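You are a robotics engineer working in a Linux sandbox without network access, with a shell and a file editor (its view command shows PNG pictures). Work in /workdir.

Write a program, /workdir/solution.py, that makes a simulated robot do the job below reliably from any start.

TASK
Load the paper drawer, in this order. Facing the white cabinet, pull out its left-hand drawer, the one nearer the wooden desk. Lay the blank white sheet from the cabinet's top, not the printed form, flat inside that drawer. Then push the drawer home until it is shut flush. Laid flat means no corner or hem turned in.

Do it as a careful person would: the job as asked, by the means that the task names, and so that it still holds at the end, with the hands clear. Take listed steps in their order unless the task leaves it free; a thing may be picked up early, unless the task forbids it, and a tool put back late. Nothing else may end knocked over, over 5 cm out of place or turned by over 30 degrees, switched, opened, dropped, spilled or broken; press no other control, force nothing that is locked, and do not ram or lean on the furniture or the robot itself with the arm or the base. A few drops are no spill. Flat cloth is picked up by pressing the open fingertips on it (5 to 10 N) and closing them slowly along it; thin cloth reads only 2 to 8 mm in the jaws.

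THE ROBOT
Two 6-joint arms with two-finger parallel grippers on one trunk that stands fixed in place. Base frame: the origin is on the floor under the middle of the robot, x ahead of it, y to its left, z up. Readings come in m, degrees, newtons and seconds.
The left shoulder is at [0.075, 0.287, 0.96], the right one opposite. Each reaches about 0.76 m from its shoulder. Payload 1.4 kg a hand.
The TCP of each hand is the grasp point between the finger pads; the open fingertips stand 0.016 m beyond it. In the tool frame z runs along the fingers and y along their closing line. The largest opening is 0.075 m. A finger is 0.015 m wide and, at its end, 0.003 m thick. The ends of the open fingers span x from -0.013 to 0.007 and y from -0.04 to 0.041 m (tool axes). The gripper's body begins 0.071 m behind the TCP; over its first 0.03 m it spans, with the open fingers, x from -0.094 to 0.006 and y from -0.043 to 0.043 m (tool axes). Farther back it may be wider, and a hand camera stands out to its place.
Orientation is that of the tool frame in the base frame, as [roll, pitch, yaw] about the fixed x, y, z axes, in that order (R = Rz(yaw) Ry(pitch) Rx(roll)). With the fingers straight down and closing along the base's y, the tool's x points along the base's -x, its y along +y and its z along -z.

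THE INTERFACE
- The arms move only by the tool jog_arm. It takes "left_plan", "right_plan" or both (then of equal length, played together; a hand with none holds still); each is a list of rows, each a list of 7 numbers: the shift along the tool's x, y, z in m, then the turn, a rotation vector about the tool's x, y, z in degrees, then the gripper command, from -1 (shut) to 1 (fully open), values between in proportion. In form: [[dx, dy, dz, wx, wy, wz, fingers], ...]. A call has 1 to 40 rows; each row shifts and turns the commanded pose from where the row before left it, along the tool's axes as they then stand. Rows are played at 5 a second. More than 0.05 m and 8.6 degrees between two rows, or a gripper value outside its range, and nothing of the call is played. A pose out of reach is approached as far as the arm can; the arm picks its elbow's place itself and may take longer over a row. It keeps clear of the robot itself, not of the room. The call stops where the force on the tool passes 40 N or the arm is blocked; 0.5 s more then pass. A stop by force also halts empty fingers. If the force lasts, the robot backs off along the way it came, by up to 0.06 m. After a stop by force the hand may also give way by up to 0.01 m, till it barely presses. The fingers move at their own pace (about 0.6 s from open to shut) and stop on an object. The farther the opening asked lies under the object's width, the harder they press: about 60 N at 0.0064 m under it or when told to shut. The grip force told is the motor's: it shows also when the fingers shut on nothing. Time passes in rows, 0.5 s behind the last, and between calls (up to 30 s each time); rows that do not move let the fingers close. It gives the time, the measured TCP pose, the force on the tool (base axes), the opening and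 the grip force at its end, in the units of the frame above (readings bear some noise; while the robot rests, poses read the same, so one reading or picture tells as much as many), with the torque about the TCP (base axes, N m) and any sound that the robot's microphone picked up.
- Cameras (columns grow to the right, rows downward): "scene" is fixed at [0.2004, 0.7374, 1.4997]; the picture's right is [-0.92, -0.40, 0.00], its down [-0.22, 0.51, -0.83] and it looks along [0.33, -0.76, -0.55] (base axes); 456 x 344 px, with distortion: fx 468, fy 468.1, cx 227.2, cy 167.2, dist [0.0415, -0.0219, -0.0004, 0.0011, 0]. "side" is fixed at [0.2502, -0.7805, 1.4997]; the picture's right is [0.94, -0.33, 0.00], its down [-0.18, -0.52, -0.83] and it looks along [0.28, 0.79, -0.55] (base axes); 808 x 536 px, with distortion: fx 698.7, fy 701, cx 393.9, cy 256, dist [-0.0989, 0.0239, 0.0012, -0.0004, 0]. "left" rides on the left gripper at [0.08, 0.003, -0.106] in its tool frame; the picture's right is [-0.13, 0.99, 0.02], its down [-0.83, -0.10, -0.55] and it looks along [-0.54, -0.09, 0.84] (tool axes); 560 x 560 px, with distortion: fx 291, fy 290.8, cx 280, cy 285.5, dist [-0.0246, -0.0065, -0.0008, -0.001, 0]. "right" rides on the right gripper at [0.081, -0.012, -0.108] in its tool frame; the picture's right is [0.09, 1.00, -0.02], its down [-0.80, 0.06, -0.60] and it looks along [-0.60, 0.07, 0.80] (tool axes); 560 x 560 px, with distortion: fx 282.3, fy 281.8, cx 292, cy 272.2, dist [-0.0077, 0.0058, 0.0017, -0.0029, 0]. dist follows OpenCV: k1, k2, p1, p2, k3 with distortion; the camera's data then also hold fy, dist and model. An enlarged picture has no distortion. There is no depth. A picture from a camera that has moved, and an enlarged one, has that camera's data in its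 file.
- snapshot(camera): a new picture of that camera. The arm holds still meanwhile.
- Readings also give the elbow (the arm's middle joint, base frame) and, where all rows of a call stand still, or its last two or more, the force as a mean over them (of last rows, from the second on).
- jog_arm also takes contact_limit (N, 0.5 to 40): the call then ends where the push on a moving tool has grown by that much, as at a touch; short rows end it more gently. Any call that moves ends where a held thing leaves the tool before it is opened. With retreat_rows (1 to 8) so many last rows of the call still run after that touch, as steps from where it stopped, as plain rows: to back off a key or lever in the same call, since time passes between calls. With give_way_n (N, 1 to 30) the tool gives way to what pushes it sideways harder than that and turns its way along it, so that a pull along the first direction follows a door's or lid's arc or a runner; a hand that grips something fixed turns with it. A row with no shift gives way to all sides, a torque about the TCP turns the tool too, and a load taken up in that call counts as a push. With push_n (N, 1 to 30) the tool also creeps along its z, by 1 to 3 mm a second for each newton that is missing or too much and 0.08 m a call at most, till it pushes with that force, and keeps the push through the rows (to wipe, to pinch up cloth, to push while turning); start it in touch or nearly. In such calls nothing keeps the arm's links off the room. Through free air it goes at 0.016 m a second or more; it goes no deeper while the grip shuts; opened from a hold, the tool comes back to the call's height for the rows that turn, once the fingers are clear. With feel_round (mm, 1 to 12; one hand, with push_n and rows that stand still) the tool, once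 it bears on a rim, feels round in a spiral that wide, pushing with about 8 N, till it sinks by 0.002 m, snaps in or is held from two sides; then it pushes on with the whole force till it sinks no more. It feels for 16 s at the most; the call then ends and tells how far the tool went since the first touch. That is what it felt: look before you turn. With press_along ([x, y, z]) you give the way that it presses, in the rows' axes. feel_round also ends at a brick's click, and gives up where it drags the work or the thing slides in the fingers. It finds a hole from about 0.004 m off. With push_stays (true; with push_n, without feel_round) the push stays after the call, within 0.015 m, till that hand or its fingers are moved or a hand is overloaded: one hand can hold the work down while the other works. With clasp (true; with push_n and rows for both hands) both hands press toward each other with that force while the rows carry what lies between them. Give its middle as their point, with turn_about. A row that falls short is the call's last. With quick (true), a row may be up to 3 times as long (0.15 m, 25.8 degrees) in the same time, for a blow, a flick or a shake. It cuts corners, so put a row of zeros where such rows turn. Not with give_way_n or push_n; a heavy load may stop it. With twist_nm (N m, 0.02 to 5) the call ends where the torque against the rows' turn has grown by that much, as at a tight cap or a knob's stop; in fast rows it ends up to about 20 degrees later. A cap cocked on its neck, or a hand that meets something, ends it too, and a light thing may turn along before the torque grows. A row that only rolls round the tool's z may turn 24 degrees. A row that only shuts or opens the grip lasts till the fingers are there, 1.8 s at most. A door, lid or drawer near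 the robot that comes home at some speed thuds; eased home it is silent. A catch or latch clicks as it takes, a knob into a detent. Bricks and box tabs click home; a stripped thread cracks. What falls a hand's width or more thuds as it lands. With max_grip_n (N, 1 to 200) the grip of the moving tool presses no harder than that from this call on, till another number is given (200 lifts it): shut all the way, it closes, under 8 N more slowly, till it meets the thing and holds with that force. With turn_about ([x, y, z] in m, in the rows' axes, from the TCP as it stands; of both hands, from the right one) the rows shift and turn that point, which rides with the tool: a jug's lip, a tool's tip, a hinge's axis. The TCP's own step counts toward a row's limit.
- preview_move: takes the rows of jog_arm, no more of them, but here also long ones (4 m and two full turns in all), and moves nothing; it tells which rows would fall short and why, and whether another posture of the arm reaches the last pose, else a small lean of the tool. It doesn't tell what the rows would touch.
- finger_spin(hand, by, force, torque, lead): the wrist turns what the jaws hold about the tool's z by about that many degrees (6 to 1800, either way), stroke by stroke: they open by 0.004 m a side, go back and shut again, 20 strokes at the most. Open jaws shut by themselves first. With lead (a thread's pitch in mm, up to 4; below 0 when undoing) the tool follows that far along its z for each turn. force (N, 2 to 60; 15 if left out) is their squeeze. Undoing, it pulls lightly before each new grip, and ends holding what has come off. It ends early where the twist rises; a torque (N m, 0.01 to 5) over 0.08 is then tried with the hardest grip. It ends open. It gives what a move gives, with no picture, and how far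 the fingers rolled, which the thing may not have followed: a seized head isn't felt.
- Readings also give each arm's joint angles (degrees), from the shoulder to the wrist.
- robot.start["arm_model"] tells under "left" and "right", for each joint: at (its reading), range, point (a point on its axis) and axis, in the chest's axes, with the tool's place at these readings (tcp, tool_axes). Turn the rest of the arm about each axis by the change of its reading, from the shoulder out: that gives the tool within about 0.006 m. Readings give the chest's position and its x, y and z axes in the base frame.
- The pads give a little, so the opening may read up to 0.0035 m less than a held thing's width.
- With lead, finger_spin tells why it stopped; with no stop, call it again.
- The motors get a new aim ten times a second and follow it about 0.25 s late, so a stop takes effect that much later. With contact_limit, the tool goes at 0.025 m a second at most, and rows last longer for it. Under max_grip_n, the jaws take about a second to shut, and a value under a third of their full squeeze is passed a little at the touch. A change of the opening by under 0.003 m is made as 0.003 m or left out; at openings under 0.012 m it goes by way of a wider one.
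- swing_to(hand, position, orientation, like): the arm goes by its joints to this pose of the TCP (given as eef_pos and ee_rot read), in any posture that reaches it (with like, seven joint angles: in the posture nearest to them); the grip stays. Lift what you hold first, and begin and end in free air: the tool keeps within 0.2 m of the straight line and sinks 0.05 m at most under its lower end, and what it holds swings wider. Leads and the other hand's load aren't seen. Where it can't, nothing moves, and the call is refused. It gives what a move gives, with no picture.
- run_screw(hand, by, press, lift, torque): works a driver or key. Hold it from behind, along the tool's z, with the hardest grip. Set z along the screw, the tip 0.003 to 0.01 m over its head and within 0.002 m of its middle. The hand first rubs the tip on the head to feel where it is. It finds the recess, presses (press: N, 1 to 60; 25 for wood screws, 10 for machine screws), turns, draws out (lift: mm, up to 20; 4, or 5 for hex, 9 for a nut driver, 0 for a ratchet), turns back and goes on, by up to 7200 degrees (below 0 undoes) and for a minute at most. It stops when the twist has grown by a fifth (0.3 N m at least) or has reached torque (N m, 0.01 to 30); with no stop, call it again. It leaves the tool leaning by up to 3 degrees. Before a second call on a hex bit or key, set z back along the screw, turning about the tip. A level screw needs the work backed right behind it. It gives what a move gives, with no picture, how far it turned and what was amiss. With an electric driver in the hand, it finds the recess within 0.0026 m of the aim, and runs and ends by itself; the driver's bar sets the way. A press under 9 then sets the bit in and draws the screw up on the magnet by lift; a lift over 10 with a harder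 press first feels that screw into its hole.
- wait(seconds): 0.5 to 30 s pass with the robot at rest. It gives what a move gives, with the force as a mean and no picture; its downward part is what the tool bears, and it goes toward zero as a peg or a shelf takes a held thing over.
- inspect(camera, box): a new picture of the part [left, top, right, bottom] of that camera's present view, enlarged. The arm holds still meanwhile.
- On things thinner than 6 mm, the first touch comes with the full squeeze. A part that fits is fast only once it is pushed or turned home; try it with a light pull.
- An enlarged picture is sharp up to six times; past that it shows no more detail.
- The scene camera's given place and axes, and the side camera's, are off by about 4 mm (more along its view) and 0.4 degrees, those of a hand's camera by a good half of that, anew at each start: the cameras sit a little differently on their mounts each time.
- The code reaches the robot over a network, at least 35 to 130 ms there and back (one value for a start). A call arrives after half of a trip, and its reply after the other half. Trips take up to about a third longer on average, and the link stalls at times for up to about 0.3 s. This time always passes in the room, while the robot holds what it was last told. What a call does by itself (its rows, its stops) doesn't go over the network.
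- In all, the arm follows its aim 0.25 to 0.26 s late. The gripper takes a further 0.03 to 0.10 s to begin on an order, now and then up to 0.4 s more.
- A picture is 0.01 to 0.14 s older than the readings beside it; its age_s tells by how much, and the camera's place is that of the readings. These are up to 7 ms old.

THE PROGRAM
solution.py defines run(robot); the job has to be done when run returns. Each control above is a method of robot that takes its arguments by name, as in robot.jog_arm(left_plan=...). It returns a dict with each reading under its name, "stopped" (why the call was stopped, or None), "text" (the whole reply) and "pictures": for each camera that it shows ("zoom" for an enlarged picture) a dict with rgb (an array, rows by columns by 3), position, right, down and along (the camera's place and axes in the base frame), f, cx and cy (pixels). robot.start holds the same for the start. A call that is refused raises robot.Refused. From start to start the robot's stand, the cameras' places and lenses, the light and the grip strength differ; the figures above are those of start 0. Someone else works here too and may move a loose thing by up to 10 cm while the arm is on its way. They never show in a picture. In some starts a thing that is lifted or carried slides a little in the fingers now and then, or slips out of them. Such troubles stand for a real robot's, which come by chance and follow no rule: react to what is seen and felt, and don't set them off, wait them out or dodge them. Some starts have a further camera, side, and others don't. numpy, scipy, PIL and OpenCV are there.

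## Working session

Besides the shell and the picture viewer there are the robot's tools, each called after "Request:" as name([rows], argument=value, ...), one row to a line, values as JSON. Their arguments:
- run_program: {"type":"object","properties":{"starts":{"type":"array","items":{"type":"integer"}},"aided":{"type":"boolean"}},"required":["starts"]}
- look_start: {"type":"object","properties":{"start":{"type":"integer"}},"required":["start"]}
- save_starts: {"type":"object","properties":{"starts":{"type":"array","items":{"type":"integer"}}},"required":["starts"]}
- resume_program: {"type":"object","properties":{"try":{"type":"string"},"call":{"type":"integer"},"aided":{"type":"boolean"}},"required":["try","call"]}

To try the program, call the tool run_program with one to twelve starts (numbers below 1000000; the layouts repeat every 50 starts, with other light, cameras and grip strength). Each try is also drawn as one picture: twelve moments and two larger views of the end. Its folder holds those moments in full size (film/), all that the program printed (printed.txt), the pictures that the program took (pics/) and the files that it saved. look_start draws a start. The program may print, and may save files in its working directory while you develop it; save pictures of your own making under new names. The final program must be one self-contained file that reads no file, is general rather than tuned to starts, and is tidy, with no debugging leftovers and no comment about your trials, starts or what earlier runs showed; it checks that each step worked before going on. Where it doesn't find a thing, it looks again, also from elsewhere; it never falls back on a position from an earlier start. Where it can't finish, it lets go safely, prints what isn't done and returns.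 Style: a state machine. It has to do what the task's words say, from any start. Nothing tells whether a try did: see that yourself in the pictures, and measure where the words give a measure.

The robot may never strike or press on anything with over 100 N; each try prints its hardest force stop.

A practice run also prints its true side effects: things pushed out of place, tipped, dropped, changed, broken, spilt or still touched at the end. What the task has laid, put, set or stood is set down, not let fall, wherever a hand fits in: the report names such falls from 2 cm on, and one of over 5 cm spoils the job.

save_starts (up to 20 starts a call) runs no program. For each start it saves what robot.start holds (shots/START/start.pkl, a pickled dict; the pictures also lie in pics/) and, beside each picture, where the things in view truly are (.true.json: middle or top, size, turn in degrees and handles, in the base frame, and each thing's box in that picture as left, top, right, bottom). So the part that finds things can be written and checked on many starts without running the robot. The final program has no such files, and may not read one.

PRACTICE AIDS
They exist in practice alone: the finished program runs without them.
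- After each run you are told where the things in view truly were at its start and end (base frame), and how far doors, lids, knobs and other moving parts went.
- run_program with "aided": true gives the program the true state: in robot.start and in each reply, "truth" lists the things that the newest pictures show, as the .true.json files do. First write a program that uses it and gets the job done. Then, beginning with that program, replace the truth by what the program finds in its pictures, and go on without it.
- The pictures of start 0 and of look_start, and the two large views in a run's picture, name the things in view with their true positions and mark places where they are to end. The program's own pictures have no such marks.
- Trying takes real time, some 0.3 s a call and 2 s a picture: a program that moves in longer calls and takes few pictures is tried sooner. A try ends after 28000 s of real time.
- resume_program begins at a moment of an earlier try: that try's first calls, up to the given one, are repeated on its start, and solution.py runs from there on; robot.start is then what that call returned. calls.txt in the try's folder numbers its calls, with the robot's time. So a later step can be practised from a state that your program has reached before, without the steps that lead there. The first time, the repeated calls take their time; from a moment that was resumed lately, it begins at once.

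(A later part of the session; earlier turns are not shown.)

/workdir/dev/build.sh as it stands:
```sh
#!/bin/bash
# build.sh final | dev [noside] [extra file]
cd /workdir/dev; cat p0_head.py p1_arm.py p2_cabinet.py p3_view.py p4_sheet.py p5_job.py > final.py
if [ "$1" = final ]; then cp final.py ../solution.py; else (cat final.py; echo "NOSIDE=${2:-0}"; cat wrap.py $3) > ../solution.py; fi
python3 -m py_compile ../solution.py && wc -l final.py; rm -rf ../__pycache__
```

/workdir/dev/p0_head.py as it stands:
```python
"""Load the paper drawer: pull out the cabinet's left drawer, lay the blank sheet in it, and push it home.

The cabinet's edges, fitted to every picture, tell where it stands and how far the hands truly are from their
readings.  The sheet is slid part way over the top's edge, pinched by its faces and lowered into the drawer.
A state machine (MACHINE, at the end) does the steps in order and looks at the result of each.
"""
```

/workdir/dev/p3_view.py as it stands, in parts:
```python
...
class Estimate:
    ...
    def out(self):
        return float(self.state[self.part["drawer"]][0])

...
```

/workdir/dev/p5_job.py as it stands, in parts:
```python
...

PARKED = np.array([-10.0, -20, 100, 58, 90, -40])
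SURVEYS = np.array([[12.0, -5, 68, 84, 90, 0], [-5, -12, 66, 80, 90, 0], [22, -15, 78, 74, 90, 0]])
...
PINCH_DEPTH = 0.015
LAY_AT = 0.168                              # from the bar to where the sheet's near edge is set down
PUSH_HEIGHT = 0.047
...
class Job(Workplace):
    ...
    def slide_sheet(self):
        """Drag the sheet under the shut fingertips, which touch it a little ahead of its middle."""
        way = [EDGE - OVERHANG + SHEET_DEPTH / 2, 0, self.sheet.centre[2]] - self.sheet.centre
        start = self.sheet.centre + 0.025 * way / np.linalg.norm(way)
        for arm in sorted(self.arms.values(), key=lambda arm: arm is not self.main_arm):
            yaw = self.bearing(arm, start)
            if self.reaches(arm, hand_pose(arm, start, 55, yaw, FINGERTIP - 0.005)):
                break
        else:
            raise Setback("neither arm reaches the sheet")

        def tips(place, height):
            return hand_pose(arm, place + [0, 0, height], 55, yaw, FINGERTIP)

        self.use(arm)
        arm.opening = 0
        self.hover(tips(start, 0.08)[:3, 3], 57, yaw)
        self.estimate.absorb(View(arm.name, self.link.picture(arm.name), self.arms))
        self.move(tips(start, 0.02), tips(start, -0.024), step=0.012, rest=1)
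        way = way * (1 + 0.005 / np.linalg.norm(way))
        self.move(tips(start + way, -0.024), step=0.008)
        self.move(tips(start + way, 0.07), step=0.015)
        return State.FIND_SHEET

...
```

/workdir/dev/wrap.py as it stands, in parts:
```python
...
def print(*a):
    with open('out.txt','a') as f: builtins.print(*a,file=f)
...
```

Request:
run_program(starts=[7,9], aided=true)

```text
start 7: the program ran to its end; ended at 146 s after 74 calls; force stops 0; side effects: none; picture: runs/015_start7/film.png
truly, at the start (base frame, m): left cabinet drawer middle [0.706, 0.074, 0.73], slid to 0.0 (shut 0.0, open 0.33); blank sheet middle [0.672, 0.074, 0.864], its own corners [[0.596, -0.091, 0.867], [0.802, -0.053, 0.863], [0.748, 0.239, 0.863], [0.541, 0.201, 0.867]], 100% lying open
truly, at the end (base frame, m): left cabinet drawer middle [0.706, 0.074, 0.73], slid to -0.0 (shut 0.0, open 0.33); blank sheet middle [0.762, 0.088, 0.693], its own corners [[0.681, -0.075, 0.696], [0.888, -0.043, 0.692], [0.844, 0.25, 0.692], [0.636, 0.219, 0.696]], 100% lying open
truly, parts that move: left cabinet drawer slides from 0 (shut) to 330 (open) mm: 0 at the start, 0 to 254.6 on the way, -0 at the end; left cabinet door turns from 0 (shut) to 100 (open) degrees: 0 at the start, 0 to 0 on the way, 0 at the end

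start 9: the program ran to its end; ended at 154 s after 78 calls; force stops 0; side effects: none; picture: runs/015_start9/film.png
truly, at the start (base frame, m): left cabinet drawer middle [0.761, -0.248, 0.73], slid to 0.0 (shut 0.0, open 0.33); blank sheet middle [0.738, -0.223, 0.864], its own corners [[0.564, -0.275, 0.867], [0.728, -0.405, 0.864], [0.913, -0.172, 0.864], [0.748, -0.042, 0.867]], 100% lying open; right cabinet drawer middle [0.46, -0.584, 0.73], slid to 0.0 (shut 0.0, open 0.33)
truly, at the end (base frame, m): left cabinet drawer middle [0.761, -0.248, 0.73], slid to 0.0 (shut 0.0, open 0.33); blank sheet middle [0.813, -0.284, 0.693], its own corners [[0.636, -0.324, 0.696], [0.791, -0.464, 0.693], [0.991, -0.244, 0.693], [0.835, -0.104, 0.696]], 100% lying open
truly, parts that move: left cabinet drawer slides from 0 (shut) to 330 (open) mm: 0 at the start, 0 to 286.8 on the way, 0 at the end; right cabinet drawer slides from 0 (shut) to 330 (open) mm: 0 at the start, 0 to 0 on the way, 0 at the end; left cabinet door turns from 0 (shut) to 100 (open) degrees: 0 at the start, 0 to 0 on the way, 0 at the end
```

```bash
cd /workdir; cut -c1-190 runs/015_start7/out.txt; grep -v '^   [0-9]' runs/015_start9/out.txt | cut -c1-170; ls runs/015_start7/pics | wc -l; head -20 runs/015_start7/calls.txt | cut -c1-150
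```

```text
FIND_CABINET
   TRUE [[0.072, -0.151, 0.116], [0.281, -0.138, 0.112], [0.263, 0.159, 0.112], [0.053, 0.146, 0.116]] 1.0 0.0
   survey right 0.94 left 0.89 scene 0.78
   place [0.505 0.052 0.749 0.125] left 40
CHECK_OPEN
   16.9 r [-0.207 -0.401  0.36 ] tilt 42 q [-10. -19.  99.  58.  90. -40.] F [2. 1. 3.] 0.0  
   20.6 l [-0.129  0.031  0.265] tilt 25 q [ 49.  19.  78.  66. 111. -37.] F [-0. -0.  1.] 0.0749  
   look right 0.93 left 0.84 scene 0.78 out -0.0004
GRIP_HANDLE
   25.7 l [-0.091 -0.001  0.175] tilt 40 q [ 52.  25.  96.  32. 124. -38.] F [-1.  1.  2.] 0.0318  
   28.8 l [-0.033  0.     0.042] tilt 40 q [ 46.  45.  97.   8. 122. -45.] F [-2.  3.  1.] 0.0318  
   31.4 l [ 0.001  0.001 -0.002] tilt 40 q [ 42.  54.  91.   3. 120. -49.] F [-4.  4.  3.] 0.0318  
   33.0 l [-0.     0.001 -0.003] tilt 40 q [ 42.  54.  91.   2. 120. -48.] F [-1.  1.  2.] 0.0091  
PULL_DRAWER
   34.3 l [-0.005 -0.003 -0.003] tilt 41 q [ 43.  53.  94.  -1. 120. -48.] F [10. -1. -1.] 0.0091  
   TRUE [[0.072, -0.151, 0.116], [0.281, -0.138, 0.112], [0.263, 0.159, 0.112], [0.053, 0.146, 0.116]] 1.0 0.0017
   35.6 l [-0.043 -0.003 -0.003] tilt 36 q [ 46.  50.  98.   4. 118. -43.] F [ 7. -4. -1.] 0.0091  
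   TRUE [[0.072, -0.151, 0.116], [0.281, -0.138, 0.112], [0.263, 0.159, 0.112], [0.053, 0.146, 0.116]] 1.0 0.0395
   37.8 l [-0.119 -0.004 -0.003] tilt 30 q [ 53.  44. 106.  10. 116. -34.] F [ 8. -4. -0.] 0.0091  
   TRUE [[0.072, -0.151, 0.116], [0.281, -0.138, 0.112], [0.263, 0.159, 0.112], [0.053, 0.146, 0.116]] 1.0 0.1144
   39.9 l [-0.196 -0.004 -0.003] tilt 23 q [ 61.  40. 110.  17. 112. -24.] F [ 7. -5. -0.] 0.0091  
   TRUE [[0.072, -0.151, 0.116], [0.281, -0.138, 0.112], [0.263, 0.159, 0.112], [0.053, 0.146, 0.116]] 1.0 0.1899
   TRUE [[0.072, -0.151, 0.116], [0.281, -0.138, 0.112], [0.263, 0.159, 0.112], [0.053, 0.146, 0.116]] 1.0 0.1901
   42.0 l [-0.261 -0.004 -0.003] tilt 17 q [ 68.  38. 114.  20. 108. -16.] F [ 7. -0. -0.] 0.0091  
   TRUE [[0.072, -0.151, 0.116], [0.281, -0.138, 0.112], [0.263, 0.159, 0.112], [0.053, 0.146, 0.116]] 1.0 0.2546
   43.3 l [-0.258 -0.004 -0.003] tilt 18 q [ 68.  38. 114.  20. 108. -16.] F [ 1. -0. -0.] 0.0091  
   44.9 l [-0.258 -0.004 -0.003] tilt 18 q [ 68.  38. 114.  20. 108. -16.] F [-0.  1. -1.] 0.028  
   47.7 l [-0.258 -0.002  0.185] tilt 18 q [ 68.  18.  94.  60. 108. -16.] F [ 0.  3. -3.] 0.028  
CHECK_OPEN
   49.3 l [-0.128  0.031  0.261] tilt 25 q [ 50.  19.  79.  65. 111. -36.] F [-1.  2. -1.] 0.028  
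   look right 0.89 left 0.94 scene 0.76 out 0.2548
FIND_SHEET
   56.1 l [-0.064  0.101  0.369] tilt 28 q [24. 21. 46. 81. 90. -1.] F [-3.  1. -2.] 0.028  
   look right 0.83 left 0.91 scene 0.78 out 0.2549
   sheet [0.167 0.004 0.113] yaw 3.6 score 1.07
SLIDE_SHEET
   63.8 l [0.134 0.012 0.21 ] tilt 58 q [ 27.  35.  87.  -3.  95. -87.] F [1. 0. 2.] 0.0  
   67.0 l [0.139 0.007 0.122] tilt 58 q [ 27.  46.  92. -18.  96. -87.] F [1. 2. 4.] 0.0  
   TRUE [[0.077, -0.153, 0.116], [0.286, -0.14, 0.112], [0.267, 0.156, 0.112], [0.058, 0.143, 0.116]] 1.0 0.2546
   70.0 l [0.057 0.001 0.122] tilt 60 q [ 34.  35. 113. -31. 102. -84.] F [ 5. -3. -0.] 0.0  
   TRUE [[-0.005, -0.159, 0.116], [0.205, -0.145, 0.112], [0.184, 0.152, 0.112], [-0.025, 0.138, 0.113]] 1.0 0.2546
   72.0 l [0.044 0.009 0.182] tilt 54 q [ 34.  24. 109. -10. 102. -83.] F [ 2. -1. -2.] 0.0  
   TRUE [[-0.019, -0.151, 0.113], [0.191, -0.14, 0.112], [0.177, 0.157, 0.112], [-0.033, 0.146, 0.109]] 1.0 0.2546
FIND_SHEET
   75.9 l [-0.062  0.1    0.363] tilt 28 q [24. 22. 47. 81. 90. -0.] F [ 6. -5.  7.] 0.0  
   look right 0.66 left 0.76 scene 0.66 out 0.2549
   sheet [0.077 0.003 0.113] yaw 2.4 score 1.23
PINCH_SHEET
   83.2 l [-0.08  -0.002  0.188] tilt 72 q [ 58.  26. 116. -16. 151. -54.] F [ 0. -4.  1.] 0.0451  
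   86.4 l [-0.016  0.001  0.123] tilt 79 q [ 50.  45. 114. -51. 148. -71.] F [-2.  2.  2.] 0.0451  
   87.6 l [-0.013 -0.001  0.113] tilt 78 q [ 50.  47. 113. -51. 148. -71.] F [-2.  2.  2.] 0.0451  
   look right 0.77 left 0.63 scene 0.66 out 0.2549
   sheet [0.075 0.003 0.113] yaw 2.4 score 0.95
   92.7 l [-0.012 -0.001  0.113] tilt 78 q [ 50.  47. 113. -51. 148. -71.] F [-2.  2.  1.] 0.0014  
   TRUE [[-0.02, -0.15, 0.114], [0.19, -0.14, 0.112], [0.176, 0.157, 0.112], [-0.034, 0.146, 0.113]] 1.0 0.2546
LAY_SHEET
   97.3 l [-0.173  0.004  0.145] tilt 55 q [ 68.  22. 116.  18. 144. -27.] F [ 0.  0. -3.] 0.0014  
   TRUE [[-0.222, -0.121, 0.104], [-0.086, -0.095, -0.053], [-0.095, 0.13, -0.046], [-0.231, 0.136, 0.114]] 0.57 0.2546
   104.0 l [-0.085  0.001 -0.032] tilt 17 q [ 45.  53.  91.  22. 104. -40.] F [-4.  4.  2.] 0.0014  
   TRUE [[-0.097, -0.144, -0.022], [0.099, -0.141, -0.059], [0.093, 0.156, -0.059], [-0.104, 0.151, -0.017]] 0.93 0.2546
   110.6 l [-0.084 -0.001 -0.031] tilt 17 q [ 45.  53.  91.  22. 104. -40.] F [ 1. -1. -1.] 0.0203  
   TRUE [[-0.092, -0.146, -0.031], [0.113, -0.139, -0.059], [0.102, 0.158, -0.059], [-0.102, 0.15, -0.027]] 0.99 0.2546
   112.4 l [-0.121  0.001 -0.034] tilt 3 q [ 45.  55.  86.  34.  94. -39.] F [-4.  5.  2.] 0.0203  
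   TRUE [[-0.097, -0.145, -0.055], [0.113, -0.139, -0.059], [0.104, 0.158, -0.059], [-0.106, 0.152, -0.055]] 1.0 0.2546
   115.5 l [-0.117  0.004  0.173] tilt 21 q [ 50.  28.  84.  53. 109. -36.] F [ 1.  1. -2.] 0.0203  
CHECK_LAID
   117.7 l [-0.098  0.048  0.363] tilt 28 q [33. 22. 47. 81. 90. -1.] F [-2.  1. -4.] 0.0203  
   look right 0.89 left 0.92 scene 0.77 out 0.2548
   sheet [ 0.003  0.008 -0.058] yaw 0.0 score 0.99
PUSH_DRAWER
   123.4 l [-0.255  0.002  0.167] tilt 22 q [ 69.  18. 100.  53. 113. -16.] F [ 1. -4.  1.] 0.0  
   125.2 l [-0.256 -0.001  0.066] tilt 23 q [ 69.  27. 113.  30. 113. -16.] F [ 1. -3.  1.] 0.0  
   130.8 l [-0.009  0.008  0.043] tilt 68 q [ 44.  50. 124. -61. 121. -78.] F [-8.  4.  5.] 0.0  
   TRUE [[0.136, -0.145, -0.055], [0.346, -0.139, -0.059], [0.337, 0.159, -0.059], [0.128, 0.152, -0.055]] 1.0 0.0217
   132.3 l [0.004 0.008 0.045] tilt 68 q [ 42.  50. 122. -61. 119. -78.] F [-2.  3.  1.] 0.0  
   TRUE [[0.149, -0.145, -0.055], [0.359, -0.139, -0.059], [0.35, 0.158, -0.059], [0.141, 0.152, -0.055]] 1.0 0.0087
   133.7 l [0.012 0.008 0.052] tilt 69 q [ 42.  50. 121. -61. 119. -78.] F [-6.  3.  3.] 0.0  ['heard: click']
   TRUE [[0.158, -0.145, -0.055], [0.368, -0.138, -0.059], [0.359, 0.158, -0.059], [0.149, 0.152, -0.055]] 1.0 -0.0
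   135.1 l [0.013 0.007 0.05 ] tilt 69 q [ 42.  51. 121. -60. 119. -79.] F [-13.   6.   7.] 0.0  
   136.7 l [-0.046  0.009  0.049] tilt 66 q [ 48.  45. 130. -59. 124. -74.] F [ 2. -0. -6.] 0.0  
CHECK_SHUT
   140.5 l [-0.089  0.004  0.172] tilt 39 q [ 52.  25.  97.  32. 124. -39.] F [ 1. -1. -2.] 0.0  
   look right 0.95 left 0.90 scene 0.76 out 0.0004
   146.3 l [-0.121  0.344  0.354] tilt 40 q [-10. -20.  99.  58.  90. -40.] F [1. 0. 2.] 0.0  
Done: the blank sheet lies flat in the left drawer, and the drawer is shut.
cpu 33
FIND_CABINET
   TRUE [[0.072, -0.151, 0.116], [0.281, -0.138, 0.113], [0.263, 0.159, 0.113], [0.053, 0.145, 0.116]] 1.0 0.0
   survey right 0.79 left 0.92 scene 0.73
   place [ 0.614 -0.121  0.749 -0.733] left 50
CHECK_OPEN
   look right 0.87 left 0.74 scene 0.74 out 0.0006
GRIP_HANDLE
PULL_DRAWER
   TRUE [[0.072, -0.151, 0.116], [0.281, -0.138, 0.113], [0.263, 0.159, 0.113], [0.053, 0.145, 0.116]] 1.0 0.0216
   TRUE [[0.072, -0.151, 0.116], [0.281, -0.138, 0.113], [0.263, 0.159, 0.113], [0.053, 0.145, 0.116]] 1.0 0.0981
   TRUE [[0.072, -0.151, 0.116], [0.281, -0.138, 0.113], [0.263, 0.159, 0.113], [0.053, 0.145, 0.116]] 1.0 0.1744
   TRUE [[0.072, -0.151, 0.116], [0.281, -0.138, 0.113], [0.263, 0.159, 0.113], [0.053, 0.145, 0.116]] 1.0 0.2504
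   TRUE [[0.072, -0.151, 0.116], [0.281, -0.138, 0.113], [0.263, 0.159, 0.113], [0.053, 0.145, 0.116]] 1.0 0.2868
CHECK_OPEN
   look right 0.81 left 0.88 scene 0.78 out 0.2871
FIND_SHEET
   look right 0.83 left 0.86 scene 0.86 out 0.2870
   sheet [0.167 0.004 0.113] yaw 3.6 score 1.29
SLIDE_SHEET
   TRUE [[0.075, -0.147, 0.116], [0.285, -0.133, 0.113], [0.264, 0.163, 0.113], [0.055, 0.149, 0.116]] 1.0 0.2868
   TRUE [[-0.001, -0.149, 0.116], [0.208, -0.136, 0.113], [0.192, 0.16, 0.113], [-0.018, 0.148, 0.115]] 1.0 0.2868
   TRUE [[-0.008, -0.157, 0.116], [0.201, -0.142, 0.113], [0.179, 0.155, 0.113], [-0.031, 0.138, 0.111]] 1.0 0.2868
FIND_SHEET
   look right 0.65 left 0.71 scene 0.75 out 0.2869
   sheet [ 0.082 -0.002  0.113] yaw 4.8 score 1.41
PINCH_SHEET
   look right 0.70 left 0.64 scene 0.70 out 0.2870
   sheet [ 0.084 -0.002  0.113] yaw 4.8 score 1.33
   TRUE [[-0.008, -0.157, 0.116], [0.201, -0.142, 0.113], [0.178, 0.154, 0.113], [-0.031, 0.138, 0.114]] 1.0 0.2868
LAY_SHEET
   TRUE [[-0.233, -0.12, 0.108], [-0.093, -0.113, -0.049], [-0.101, 0.104, -0.058], [-0.241, 0.115, 0.098]] 0.53 0.2868
   TRUE [[-0.129, -0.14, -0.02], [0.067, -0.141, -0.058], [0.067, 0.156, -0.058], [-0.133, 0.155, -0.024]] 0.95 0.2868
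   TRUE [[-0.126, -0.139, -0.036], [0.081, -0.14, -0.058], [0.082, 0.156, -0.058], [-0.126, 0.158, -0.04]] 1.0 0.2868
   TRUE [[-0.129, -0.14, -0.055], [0.081, -0.14, -0.058], [0.082, 0.156, -0.058], [-0.127, 0.158, -0.055]] 1.0 0.2868
CHECK_LAID
   look right 0.85 left 0.79 scene 0.89 out 0.2869
   sheet [-0.023  0.008 -0.058] yaw 0.0 score 1.41
PUSH_DRAWER
   TRUE [[0.134, -0.139, -0.055], [0.343, -0.14, -0.058], [0.345, 0.157, -0.058], [0.135, 0.159, -0.055]] 1.0 0.0241
   TRUE [[0.143, -0.139, -0.055], [0.352, -0.14, -0.058], [0.354, 0.157, -0.058], [0.144, 0.158, -0.055]] 1.0 0.0152
   TRUE [[0.157, -0.139, -0.055], [0.367, -0.14, -0.058], [0.368, 0.157, -0.058], [0.159, 0.158, -0.055]] 1.0 0.001
   TRUE [[0.158, -0.139, -0.055], [0.367, -0.14, -0.058], [0.369, 0.157, -0.058], [0.159, 0.157, -0.055]] 1.0 -0.0
CHECK_SHUT
   look right 0.84 left 0.83 scene 0.75 out 0.0006
Done: the blank sheet lies flat in the left drawer, and the drawer is shut.
cpu 35
62
1 1.9 s jog_arm
2 4.1 s jog_arm
3 4.2 s snapshot
4 4.3 s snapshot
5 4.5 s snapshot
6 16.9 s jog_arm
7 20.6 s jog_arm
8 20.7 s inspect
9 20.8 s inspect
10 20.9 s inspect
11 25.7 s jog_arm
12 25.8 s snapshot
13 28.8 s jog_arm
14 28.9 s snapshot
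15 31.4 s jog_arm
16 33.0 s jog_arm
17 33.1 s preview_move
18 34.3 s jog_arm
19 34.4 s preview_move
20 35.6 s jog_arm
```

View /workdir/runs/015_start7/film.png

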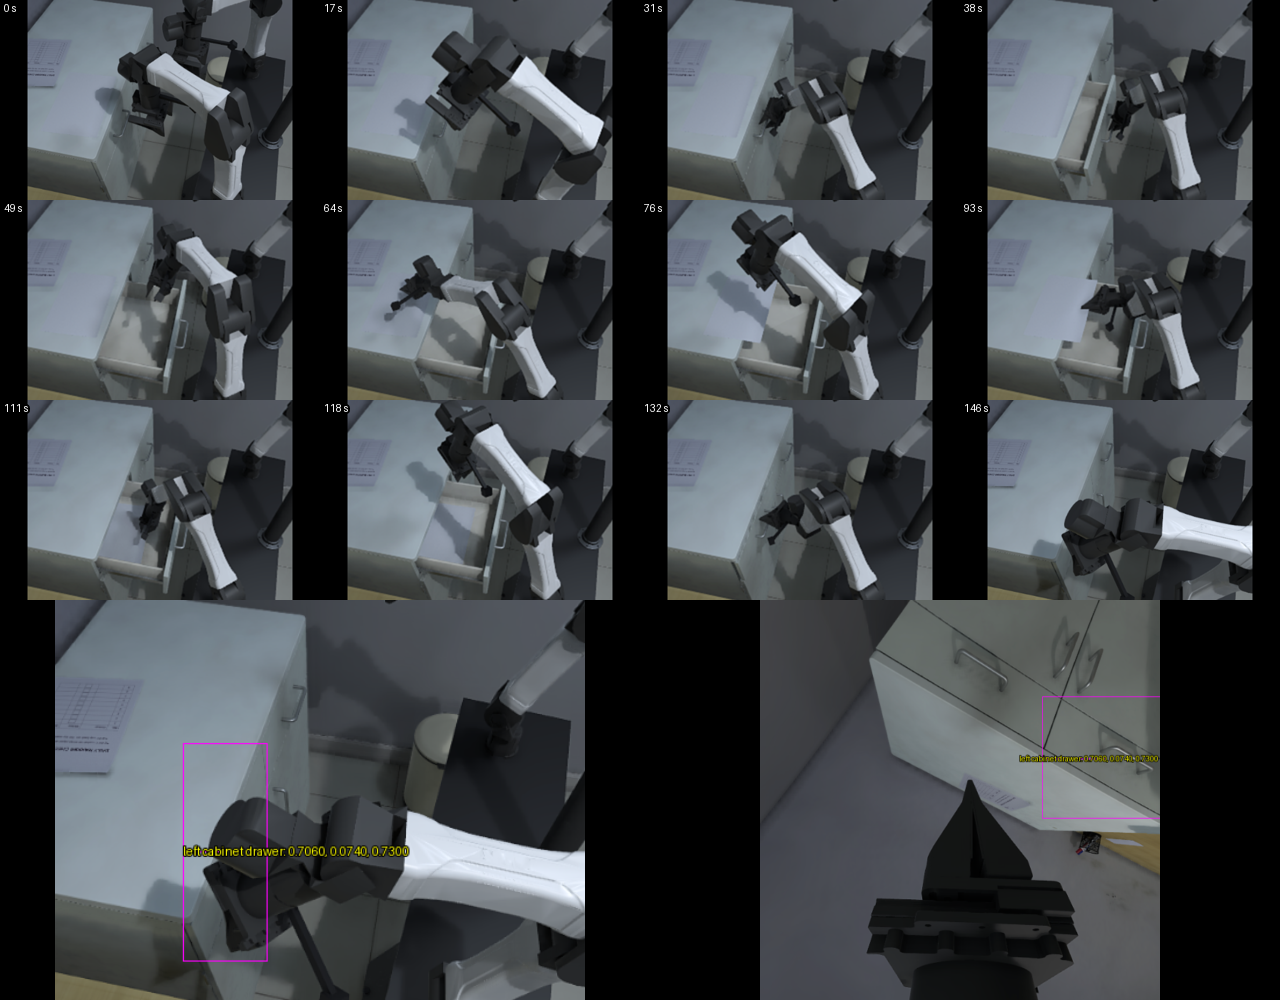

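```bash
cd /workdir/dev; python3 - <<'E'
s=open('p5_job.py').read()
s=s.replace("LAY_AT = 0.168 ","LAY_AT = 0.16  ").replace("        way = way * (1 + 0.005 / np.linalg.norm(way))\n","")
s=s.replace("PARKED = np.array([-10.0, -20, 100, 58, 90, -40])","PARKED = np.array([-8.0, -20, 100, 62, 80, -45])")
open('p5_job.py','w').write(s)
E
cat > summ.py <<'E'
import sys,glob,re,numpy as np
n=sys.argv[1] if len(sys.argv)>1 else sorted(glob.glob('/workdir/runs/*'))[-1].split('/')[-1][:3]
AB=dict(FIND_CABINET='C',CHECK_OPEN='o',GRIP_HANDLE='G',PULL_DRAWER='P',FIND_SHEET='f',SLIDE_SHEET='S',PINCH_SHEET='N',LAY_SHEET='L',CHECK_LAID='l',PUSH_DRAWER='H',CHECK_SHUT='s')
for d in sorted(glob.glob(f'/workdir/runs/{n}_*'),key=lambda d:int(re.findall(r'start(\d+)',d)[0])):
    L=open(d+'/out.txt').read().split('\n');seq='';F={};st=''
    for l in L:
        if l in AB or re.fullmatch('[A-Z_]+',l): st=AB.get(l,'?');seq+=st
        m=re.search(r'F \[([^\]]*)\]',l)
        if m: F[st]=max(F.get(st,0),np.linalg.norm(np.array(m[1].split(),float)))
    sup=[float(x) for l in L if l.startswith('   survey') for x in re.findall(r'\d\.\d\d',l)]
    outs=[l.split()[-1] for l in L if l.startswith('   look')]
    print(d.split('start')[-1],seq,'srv %.2f'%np.mean(sup),'out',max(outs,default=''),outs[-1:] and outs[-1],'sc',*[l.split()[-1] for l in L if l.startswith('   sheet')],'F',*['%s%.0f'%(k,F[k]) for k in 'GPSLH' if k in F],L[-3][:8],L[-2])
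    for l in L:
        if re.search('Could not|CRASH|Error|reach|thud|stopped',l): print('      ',l[:260])
E
./build.sh dev 1
```

```text
992 final.py
```

Request:
run_program(starts=[3,6,8,14,16,19,31,35,38,42,45,46])

```text
start 3: the program ran to its end; ended at 146 s after 82 calls; force stops 0; side effects: none; picture: runs/016_start3/film.png
truly, at the start (base frame, m): left cabinet drawer middle [0.724, -0.037, 0.729], slid to 0.0 (shut 0.0, open 0.33); blank sheet middle [0.691, -0.03, 0.862], its own corners [[0.581, -0.175, 0.866], [0.791, -0.182, 0.862], [0.8, 0.115, 0.862], [0.591, 0.122, 0.866]], 100% lying open
truly, at the end (base frame, m): left cabinet drawer middle [0.724, -0.037, 0.729], slid to -0.0 (shut 0.0, open 0.33); blank sheet middle [0.781, -0.041, 0.691], its own corners [[0.666, -0.182, 0.695], [0.876, -0.196, 0.691], [0.896, 0.1, 0.691], [0.687, 0.114, 0.695]], 100% lying open
truly, parts that move: left cabinet drawer slides from 0 (shut) to 330 (open) mm: 0 at the start, 0 to 262.7 on the way, -0 at the end; left cabinet door turns from 0 (shut) to 100 (open) degrees: 0 at the start, 0 to 0 on the way, 0 at the end

start 6: the program ran to its end; ended at 144 s after 76 calls; force stops 0; side effects: none; picture: runs/016_start6/film.png
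truly, at the start (base frame, m): left cabinet drawer middle [0.808, 0.038, 0.725], slid to 0.0 (shut 0.0, open 0.33); blank sheet middle [0.774, 0.04, 0.859], its own corners [[0.69, -0.121, 0.862], [0.898, -0.093, 0.858], [0.858, 0.201, 0.858], [0.651, 0.173, 0.862]], 100% lying open
truly, at the end (base frame, m): left cabinet drawer middle [0.808, 0.038, 0.725], slid to 0.0 (shut 0.0, open 0.33); blank sheet middle [0.861, 0.047, 0.688], its own corners [[0.77, -0.111, 0.692], [0.979, -0.092, 0.687], [0.952, 0.204, 0.687], [0.743, 0.185, 0.692]], 100% lying open
truly, parts that move: left cabinet drawer slides from 0 (shut) to 330 (open) mm: 0 at the start, 0 to 280.4 on the way, 0 at the end; left cabinet door turns from 0 (shut) to 100 (open) degrees: 0 at the start, 0 to 0 on the way, 0 at the end

start 8: the program ran to its end; ended at 164 s after 80 calls; force stops 0; side effects: none; picture: runs/016_start8/film.png
truly, at the start (base frame, m): left cabinet drawer middle [0.728, -0.238, 0.718], slid to 0.0 (shut 0.0, open 0.33); blank sheet middle [0.704, -0.213, 0.852], its own corners [[0.532, -0.272, 0.855], [0.702, -0.395, 0.852], [0.877, -0.155, 0.852], [0.707, -0.031, 0.855]], 100% lying open; right cabinet drawer middle [0.441, -0.585, 0.718], slid to 0.0 (shut 0.0, open 0.33)
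truly, at the end (base frame, m): left cabinet drawer middle [0.728, -0.238, 0.718], slid to 0.0 (shut 0.0, open 0.33); blank sheet middle [0.769, -0.262, 0.681], its own corners [[0.596, -0.315, 0.684], [0.762, -0.443, 0.681], [0.943, -0.208, 0.681], [0.777, -0.08, 0.684]], 100% lying open
truly, parts that move: left cabinet drawer slides from 0 (shut) to 330 (open) mm: 0 at the start, 0 to 281.7 on the way, 0 at the end; right cabinet drawer slides from 0 (shut) to 330 (open) mm: 0 at the start, 0 to 0 on the way, 0 at the end; left cabinet door turns from 0 (shut) to 100 (open) degrees: 0 at the start, 0 to 0 on the way, 0 at the end

start 14: the program ran to its end; ended at 146 s after 89 calls; force stops 0; side effects: none; picture: runs/016_start14/film.png
truly, at the start (base frame, m): left cabinet drawer middle [0.713, 0.03, 0.732], slid to 0.0 (shut 0.0, open 0.33); blank sheet middle [0.679, 0.031, 0.866], its own corners [[0.601, -0.133, 0.869], [0.808, -0.098, 0.866], [0.758, 0.195, 0.866], [0.551, 0.16, 0.869]], 100% lying open
truly, at the end (base frame, m): left cabinet drawer middle [0.713, 0.03, 0.732], slid to -0.0 (shut 0.0, open 0.33); blank sheet middle [0.763, 0.041, 0.695], its own corners [[0.679, -0.12, 0.698], [0.887, -0.092, 0.695], [0.847, 0.202, 0.695], [0.639, 0.174, 0.698]], 100% lying open
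truly, parts that move: left cabinet drawer slides from 0 (shut) to 330 (open) mm: 0 at the start, 0 to 253.1 on the way, -0 at the end; left cabinet door turns from 0 (shut) to 100 (open) degrees: 0 at the start, 0 to 0 on the way, 0 at the end

start 16: the program ran to its end; ended at 159 s after 79 calls; force stops 0; side effects: none; picture: runs/016_start16/film.png
truly, at the start (base frame, m): left cabinet drawer middle [0.747, -0.226, 0.726], slid to 0.0 (shut 0.0, open 0.33); blank sheet middle [0.723, -0.202, 0.86], its own corners [[0.552, -0.265, 0.863], [0.725, -0.384, 0.86], [0.894, -0.14, 0.86], [0.721, -0.02, 0.863]], 100% lying open
truly, at the end (base frame, m): left cabinet drawer middle [0.747, -0.226, 0.726], slid to -0.0 (shut 0.0, open 0.33); blank sheet middle [0.791, -0.257, 0.689], its own corners [[0.618, -0.314, 0.692], [0.787, -0.439, 0.689], [0.964, -0.2, 0.689], [0.795, -0.075, 0.692]], 100% lying open
truly, parts that move: left cabinet drawer slides from 0 (shut) to 330 (open) mm: 0 at the start, 0 to 283.1 on the way, -0 at the end; left cabinet door turns from 0 (shut) to 100 (open) degrees: 0 at the start, 0 to 0 on the way, 0 at the end

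start 19: the program ran to its end; ended at 152 s after 86 calls; force stops 0; side effects: none; picture: runs/016_start19/film.png
truly, at the start (base frame, m): left cabinet drawer middle [0.718, 0.012, 0.714], slid to 0.0 (shut 0.0, open 0.33); blank sheet middle [0.684, 0.014, 0.848], its own corners [[0.597, -0.146, 0.851], [0.805, -0.122, 0.848], [0.771, 0.173, 0.848], [0.563, 0.149, 0.851]], 100% lying open
truly, at the end (base frame, m): left cabinet drawer middle [0.718, 0.012, 0.714], slid to -0.0 (shut 0.0, open 0.33); blank sheet middle [0.769, 0.017, 0.677], its own corners [[0.679, -0.141, 0.68], [0.888, -0.12, 0.677], [0.859, 0.175, 0.677], [0.65, 0.155, 0.68]], 100% lying open
truly, parts that move: left cabinet drawer slides from 0 (shut) to 330 (open) mm: 0 at the start, 0 to 251.2 on the way, -0 at the end; left cabinet door turns from 0 (shut) to 100 (open) degrees: 0 at the start, 0 to 0 on the way, 0 at the end

start 31: the program ran to its end; ended at 147 s after 76 calls; force stops 0; side effects: none; picture: runs/016_start31/film.png
truly, at the start (base frame, m): left cabinet drawer middle [0.742, -0.023, 0.721], slid to 0.0 (shut 0.0, open 0.33); blank sheet middle [0.708, -0.017, 0.855], its own corners [[0.604, -0.165, 0.858], [0.814, -0.165, 0.854], [0.813, 0.132, 0.854], [0.603, 0.132, 0.858]], 100% lying open
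truly, at the end (base frame, m): left cabinet drawer middle [0.742, -0.023, 0.721], slid to 0.0 (shut 0.0, open 0.33); blank sheet middle [0.791, -0.022, 0.684], its own corners [[0.682, -0.167, 0.687], [0.892, -0.173, 0.683], [0.901, 0.124, 0.683], [0.691, 0.13, 0.687]], 100% lying open
truly, parts that move: left cabinet drawer slides from 0 (shut) to 330 (open) mm: 0 at the start, 0 to 281.5 on the way, 0 at the end; left cabinet door turns from 0 (shut) to 100 (open) degrees: 0 at the start, 0 to 0 on the way, 0 at the end

start 35: the program ran to its end; ended at 169 s after 112 calls; force stops 1, the hardest at 40 N; side effects: none; picture: runs/016_start35/film.png
truly, at the start (base frame, m): left cabinet drawer middle [0.716, 0.004, 0.723], slid to 0.0 (shut 0.0, open 0.33); blank sheet middle [0.682, 0.006, 0.857], its own corners [[0.594, -0.153, 0.86], [0.803, -0.13, 0.856], [0.77, 0.166, 0.856], [0.562, 0.143, 0.86]], 100% lying open
truly, at the end (base frame, m): left cabinet drawer middle [0.716, 0.004, 0.723], slid to -0.0 (shut 0.0, open 0.33); blank sheet middle [0.783, 0.005, 0.686], its own corners [[0.68, -0.145, 0.689], [0.889, -0.142, 0.685], [0.886, 0.154, 0.685], [0.676, 0.152, 0.689]], 100% lying open
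truly, parts that move: left cabinet drawer slides from 0 (shut) to 330 (open) mm: 0 at the start, 0 to 253.5 on the way, -0 at the end; left cabinet door turns from 0 (shut) to 100 (open) degrees: 0 at the start, 0 to 0 on the way, 0 at the end

start 38: the program ran to its end; ended at 145 s after 78 calls; force stops 0; side effects: none; picture: runs/016_start38/film.png
truly, at the start (base frame, m): left cabinet drawer middle [0.739, 0.048, 0.718], slid to 0.0 (shut 0.0, open 0.33); blank sheet middle [0.705, 0.051, 0.852], its own corners [[0.616, -0.108, 0.855], [0.825, -0.086, 0.852], [0.794, 0.209, 0.852], [0.585, 0.187, 0.855]], 100% lying open
truly, at the end (base frame, m): left cabinet drawer middle [0.739, 0.048, 0.718], slid to -0.0 (shut 0.0, open 0.33); blank sheet middle [0.793, 0.051, 0.681], its own corners [[0.7, -0.105, 0.684], [0.909, -0.089, 0.681], [0.887, 0.207, 0.681], [0.678, 0.192, 0.684]], 100% lying open
truly, parts that move: left cabinet drawer slides from 0 (shut) to 330 (open) mm: 0 at the start, 0 to 285.1 on the way, -0 at the end; left cabinet door turns from 0 (shut) to 100 (open) degrees: 0 at the start, 0 to 0 on the way, 0 at the end

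start 42: the program ran to its end; ended at 144 s after 85 calls; force stops 0; side effects: none; picture: runs/016_start42/film.png
truly, at the start (base frame, m): left cabinet drawer middle [0.718, 0.016, 0.731], slid to 0.0 (shut 0.0, open 0.33); blank sheet middle [0.684, 0.018, 0.865], its own corners [[0.596, -0.141, 0.868], [0.805, -0.118, 0.864], [0.773, 0.177, 0.864], [0.564, 0.155, 0.868]], 100% lying open
truly, at the end (base frame, m): left cabinet drawer middle [0.718, 0.016, 0.731], slid to -0.0 (shut 0.0, open 0.33); blank sheet middle [0.769, 0.028, 0.694], its own corners [[0.683, -0.132, 0.698], [0.891, -0.107, 0.693], [0.855, 0.188, 0.693], [0.647, 0.162, 0.697]], 100% lying open
truly, parts that move: left cabinet drawer slides from 0 (shut) to 330 (open) mm: 0 at the start, 0 to 261.3 on the way, -0 at the end; left cabinet door turns from 0 (shut) to 100 (open) degrees: 0 at the start, 0 to 0 on the way, 0 at the end

start 45: the program ran to its end; ended at 152 s after 77 calls; force stops 0; side effects: none; picture: runs/016_start45/film.png
truly, at the start (base frame, m): left cabinet drawer middle [0.725, 0.044, 0.725], slid to 0.0 (shut 0.0, open 0.33); blank sheet middle [0.692, 0.046, 0.859], its own corners [[0.605, -0.114, 0.862], [0.813, -0.09, 0.859], [0.779, 0.205, 0.859], [0.57, 0.181, 0.862]], 100% lying open
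truly, at the end (base frame, m): left cabinet drawer middle [0.725, 0.044, 0.725], slid to 0.0 (shut 0.0, open 0.33); blank sheet middle [0.773, 0.05, 0.688], its own corners [[0.682, -0.107, 0.691], [0.891, -0.089, 0.688], [0.865, 0.207, 0.688], [0.656, 0.189, 0.691]], 100% lying open
truly, parts that move: left cabinet drawer slides from 0 (shut) to 330 (open) mm: 0 at the start, 0 to 275.3 on the way, 0 at the end; left cabinet door turns from 0 (shut) to 100 (open) degrees: 0 at the start, 0 to 0 on the way, 0 at the end

start 46: the program ran to its end; ended at 154 s after 78 calls; force stops 0; side effects: none; picture: runs/016_start46/film.png
truly, at the start (base frame, m): left cabinet drawer middle [0.743, -0.062, 0.73], slid to 0.0 (shut 0.0, open 0.33); blank sheet middle [0.709, -0.059, 0.864], its own corners [[0.614, -0.213, 0.867], [0.823, -0.2, 0.864], [0.805, 0.096, 0.864], [0.596, 0.083, 0.867]], 100% lying open
truly, at the end (base frame, m): left cabinet drawer middle [0.743, -0.062, 0.73], slid to 0.0 (shut 0.0, open 0.33); blank sheet middle [0.796, -0.057, 0.693], its own corners [[0.696, -0.209, 0.696], [0.905, -0.203, 0.693], [0.897, 0.094, 0.693], [0.688, 0.088, 0.696]], 100% lying open
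truly, parts that move: left cabinet drawer slides from 0 (shut) to 330 (open) mm: 0 at the start, 0 to 281.5 on the way, 0 at the end; left cabinet door turns from 0 (shut) to 100 (open) degrees: 0 at the start, 0 to 0 on the way, 0 at the end
```

```bash
cd /workdir/dev; python3 summ.py
```

```text
3 CoGPofSfNLlHs srv 0.79 out 0.2610 0.0002 sc 1.14 1.24 1.15 1.25 F G6 P17 S7 L11 H18 Done: th cpu 36
6 CoGPofSfNLlHs srv 0.85 out 0.2832 0.0004 sc 1.28 1.35 1.00 1.16 F G9 P19 S9 L11 H19 Done: th cpu 37
8 CoGPofSfNLlHs srv 0.79 out 0.2819 0.0012 sc 1.05 1.21 0.97 1.13 F G9 P20 S6 L11 H30 Done: th cpu 38
14 CoGPofSfNLlHs srv 0.82 out 0.2528 0.0001 sc 0.98 1.09 0.89 1.08 F G5 P17 S4 L10 H16 Done: th cpu 38
16 CoGPofSfNLlHs srv 0.87 out 0.2855 0.0008 sc 1.21 1.30 1.04 1.09 F G7 P15 S6 L6 H32 Done: th cpu 37
19 CoGPofSfNLlHs srv 0.80 out 0.2516 0.0002 sc 0.95 1.16 1.01 1.12 F G6 P20 S8 L8 H15 Done: th cpu 37
31 CoGPofSfNLlHs srv 0.88 out 0.2805 0.0004 sc 1.25 1.27 0.98 1.15 F G9 P19 S7 L5 H17 Done: th cpu 40
35 CoGPofSfNLlHsHs srv 0.84 out 0.2381 0.0002 sc 1.18 1.32 1.10 1.49 F G6 P20 S8 L7 H26 Done: th cpu 40
          134.9 l [ 0.01  -0.01   0.103] tilt 77 q [ 46.  51. 113. -63. 117. -78.] F [-1.  0.  2.] 0.0 stopped in row 4 (left hand): the force on the tool passed its limit at 40 N (the readings are from after the stop); the commanded pose is now the measured one ['st
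       Could not push the drawer home: the left arm stopped: stopped in row 4 (left hand): the force on the tool passed its limit at 40 N (the readings are from after the stop); the commanded pose is now the measured one.
38 CoGPofSfNLlHs srv 0.79 out 0.2880 0.0002 sc 1.01 1.07 0.98 1.09 F G6 P20 S6 L5 H12 Done: th cpu 36
42 CoGPofSfNLlHs srv 0.81 out 0.2628 0.0006 sc 1.40 1.41 1.24 1.20 F G6 P22 S5 L9 H11 Done: th cpu 37
45 CoGPofSfNLlHs srv 0.86 out 0.2760 0.0008 sc 1.22 1.26 1.16 1.12 F G7 P21 S7 L8 H13 Done: th cpu 40
46 CoGPofSfNLlHs srv 0.84 out 0.2825 0.0004 sc 1.23 1.33 1.03 1.24 F G9 P20 S8 L6 H17 Done: th cpu 38
```

```bash
cd /workdir; cut -c1-140 runs/016_start35/out.txt | sed -n '/PULL/,/SLIDE/p;/CHECK_LAID/,$p'; for s in 8 16; do cut -c1-140 runs/016_start$s/out.txt | sed -n '/PUSH/,/CHECK_SHUT/p'; done
```

```text
PULL_DRAWER
   34.4 l [-0.008 -0.003 -0.001] tilt 41 q [ 46.  59.  83.   3. 117. -46.] F [15. -9. -9.] 0.0093  
   35.8 l [-0.042 -0.003 -0.001] tilt 37 q [ 49.  56.  87.   8. 116. -42.] F [ 9. -6. -7.] 0.0093  
   37.8 l [-0.119 -0.003 -0.001] tilt 30 q [ 55.  50.  96.  12. 114. -33.] F [ 9. -7. -2.] 0.0093  
   39.8 l [-0.195 -0.003 -0.001] tilt 25 q [ 63.  45. 102.  17. 111. -24.] F [ 8. -4. -0.] 0.0093  
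   41.3 l [-0.237 -0.003 -0.001] tilt 21 q [ 67.  44. 105.  20. 108. -19.] F [ 8. -6.  0.] 0.0093  
   42.5 l [-0.257 -0.003 -0.001] tilt 19 q [ 69.  43. 105.  22. 107. -17.] F [ 6.  1. -0.] 0.0093  
   43.4 l [-0.261 -0.003 -0.001] tilt 18 q [ 69.  43. 106.  22. 106. -16.] F [ 7. -3.  1.] 0.0093  
   44.3 l [-0.262 -0.003 -0.001] tilt 18 q [ 69.  43. 106.  22. 106. -16.] F [ 8. -4.  0.] 0.0093  
   45.2 l [-0.262 -0.003 -0.001] tilt 18 q [ 69.  43. 106.  22. 106. -16.] F [ 7. -4.  0.] 0.0093  
   46.2 l [-0.262 -0.003 -0.001] tilt 18 q [ 69.  43. 106.  22. 106. -16.] F [ 8. -4. -1.] 0.0093  
   47.1 l [-0.262 -0.003 -0.001] tilt 18 q [ 69.  43. 106.  22. 106. -16.] F [ 7. -4. -1.] 0.0093  
   48.0 l [-0.262 -0.003 -0.001] tilt 18 q [ 69.  43. 106.  22. 106. -16.] F [ 6. -4.  0.] 0.0093  
   49.5 l [-0.256 -0.    -0.001] tilt 19 q [ 69.  43. 106.  22. 107. -16.] F [-5.  4.  2.] 0.0093  
   51.0 l [-0.253  0.001 -0.   ] tilt 19 q [ 68.  43. 106.  22. 107. -17.] F [-2.  3.  1.] 0.0285  
   53.8 l [-0.253 -0.003  0.185] tilt 19 q [ 68.  25.  87.  59. 107. -17.] F [ 0. -0. -2.] 0.0285  
CHECK_OPEN
   55.4 l [-0.124  0.03   0.269] tilt 27 q [ 52.  26.  69.  65. 111. -35.] F [-3.  4. -2.] 0.0285  
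   look right 0.75 left 0.87 scene 0.66 out 0.2380
FIND_SHEET
   62.2 l [-0.085  0.121  0.38 ] tilt 29 q [29. 22. 44. 82. 92. -1.] F [-3.  2. -5.] 0.0285  
   look right 0.74 left 0.87 scene 0.77 out 0.2380
   sheet [0.167 0.004 0.113] yaw 3.6 score 1.18
SLIDE_SHEET
CHECK_LAID
   119.9 l [-0.119  0.069  0.378] tilt 29 q [37. 23. 44. 82. 92. -1.] F [-1.  1. -2.] 0.0205  
   look right 0.75 left 0.84 scene 0.72 out 0.2380
   sheet [ 0.014 -0.003 -0.058] yaw -2.4 score 1.49
PUSH_DRAWER
   126.1 l [-0.228  0.002  0.171] tilt 28 q [ 68.  24.  94.  49. 116. -19.] F [ 2. -4.  0.] 0.0  
   127.9 l [-0.219 -0.005  0.096] tilt 33 q [ 69.  30. 105.  28. 119. -22.] F [-6.  2. 14.] 0.0  
   133.5 l [ 0.011 -0.008  0.099] tilt 77 q [ 46.  51. 113. -63. 117. -78.] F [-18.  12.  14.] 0.0  
   134.9 l [ 0.01  -0.01   0.103] tilt 77 q [ 46.  51. 113. -63. 117. -78.] F [-1.  0.  2.] 0.0 stopped in row 4 (left hand): the force on t
Could not push the drawer home: the left arm stopped: stopped in row 4 (left hand): the force on the tool passed its limit at 40 N (the read
   135.6 l [ 0.01  -0.01   0.103] tilt 77 q [ 46.  51. 113. -63. 117. -78.] F [-3.  1.  1.] 0.0  ['stops so far: 1, the hardest at 40 N']
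   137.8 l [-0.029  0.008  0.188] tilt 76 q [ 49.  29. 124. -51. 119. -78.] F [-0.  1. -3.] 0.0  ['stops so far: 1, the hardest at 40 N']
CHECK_SHUT
   141.4 l [-0.087  0.003  0.177] tilt 40 q [ 54.  32.  87.  34. 121. -39.] F [-1.  3. -0.] 0.0  ['stops so far: 1, the hardest at 40 N']
   142.2 l [-0.09   0.002  0.178] tilt 40 q [ 54.  32.  87.  34. 122. -38.] F [-1.  3. -1.] 0.0  ['stops so far: 1, the hardest at 40 N']
   look right 0.81 left 0.80 scene 0.75 out 0.1211
PUSH_DRAWER
   147.2 l [-0.125  0.005  0.165] tilt 55 q [ 62.  27. 106.  12. 137. -38.] F [ 3. -3.  0.] 0.0  ['stops so far: 1, the hardest at 40 N']
   149.0 l [-0.125  0.002  0.061] tilt 57 q [ 60.  37. 127. -35. 125. -58.] F [-1. -1.  4.] 0.0  ['stops so far: 1, the hardest at 40 N']
   152.9 l [-0.007  0.005  0.049] tilt 69 q [ 47.  55. 114. -58. 119. -76.] F [-8.  3.  3.] 0.0  ['stops so far: 1, the hardest at 40 N']
   154.3 l [0.003 0.005 0.049] tilt 69 q [ 46.  55. 112. -57. 117. -76.] F [-6.  4.  3.] 0.0  ['stops so far: 1, the hardest at 40 N']
   155.7 l [0.012 0.005 0.05 ] tilt 69 q [ 45.  56. 111. -56. 116. -76.] F [-8.  4.  4.] 0.0  ['heard: click', 'stops so far: 1, the hardest
   157.1 l [0.013 0.005 0.049] tilt 69 q [ 45.  56. 110. -55. 117. -77.] F [-13.   7.   7.] 0.0  ['stops so far: 1, the hardest at 40 N']
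   158.6 l [-0.044  0.007  0.046] tilt 65 q [ 50.  50. 120. -55. 120. -72.] F [ 4. -3. -6.] 0.0  ['stops so far: 1, the hardest at 40 N']
CHECK_SHUT
   162.2 l [-0.09   0.001  0.174] tilt 39 q [ 54.  32.  87.  34. 121. -38.] F [-0.  2. -2.] 0.0  ['stops so far: 1, the hardest at 40 N']
   look right 0.89 left 0.87 scene 0.78 out 0.0002
   169.1 l [-0.154  0.353  0.349] tilt 36 q [ -8. -19.  99.  62.  80. -45.] F [2. 0. 3.] 0.0  ['stops so far: 1, the hardest at 40 N']
Done: the blank sheet lies flat in the left drawer, and the drawer is shut.
cpu 40
PUSH_DRAWER
   137.5 l [-0.279  0.003  0.169] tilt 21 q [ 46.   6. 118.  30.  92. -81.] F [4. 1. 0.] 0.0  
   139.3 l [-0.278  0.002  0.065] tilt 22 q [ 46.  19. 130.   4.  92. -81.] F [ 1. -1.  2.] 0.0  
   144.9 l [-0.014  0.005  0.03 ] tilt 65 q [ 44.  66.  88. -44.  96. -85.] F [-13.   0.   4.] 0.0  
   146.4 l [-0.004  0.005  0.03 ] tilt 65 q [ 44.  67.  84. -42.  95. -85.] F [-9. -0.  2.] 0.0  
   147.8 l [0.012 0.003 0.044] tilt 68 q [ 44.  68.  80. -41.  94. -85.] F [-6. -0.  2.] 0.0  ['heard: click']
   149.2 l [0.013 0.003 0.044] tilt 67 q [ 45.  68.  79. -39.  97. -85.] F [-28.  -1.  10.] 0.0  
   150.9 l [-0.047  0.002  0.043] tilt 65 q [ 44.  59. 100. -49.  94. -85.] F [ 5. -2. -4.] 0.0  
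CHECK_SHUT
PUSH_DRAWER
   131.2 l [-0.283  0.003  0.168] tilt 22 q [ 43.   8. 115.  36.  91. -88.] F [ 4. -0.  2.] 0.0  
   133.0 l [-0.281  0.002  0.066] tilt 23 q [ 43.  20. 127.  11.  91. -88.] F [-1.  1.  4.] 0.0  
   139.6 l [-0.011  0.002  0.033] tilt 66 q [ 42.  68.  82. -35.  94. -91.] F [-15.   0.   4.] 0.0  
   140.8 l [-0.002  0.003  0.033] tilt 66 q [ 42.  69.  78. -33.  94. -91.] F [-11.  -0.   3.] 0.0  
   142.1 l [0.007 0.003 0.033] tilt 66 q [ 42.  71.  75. -31.  94. -91.] F [-9.  0.  3.] 0.0  
   143.3 l [0.019 0.002 0.041] tilt 67 q [ 42.  72.  70. -30.  94. -91.] F [-7. -0.  3.] 0.0  ['heard: click']
   144.5 l [0.02  0.002 0.04 ] tilt 66 q [ 42.  72.  68. -26.  96. -91.] F [-30.  -2.  11.] 0.0  
   146.3 l [-0.048  0.002  0.043] tilt 65 q [ 42.  60.  96. -41.  93. -91.] F [ 4. -0. -3.] 0.0  
CHECK_SHUT
```

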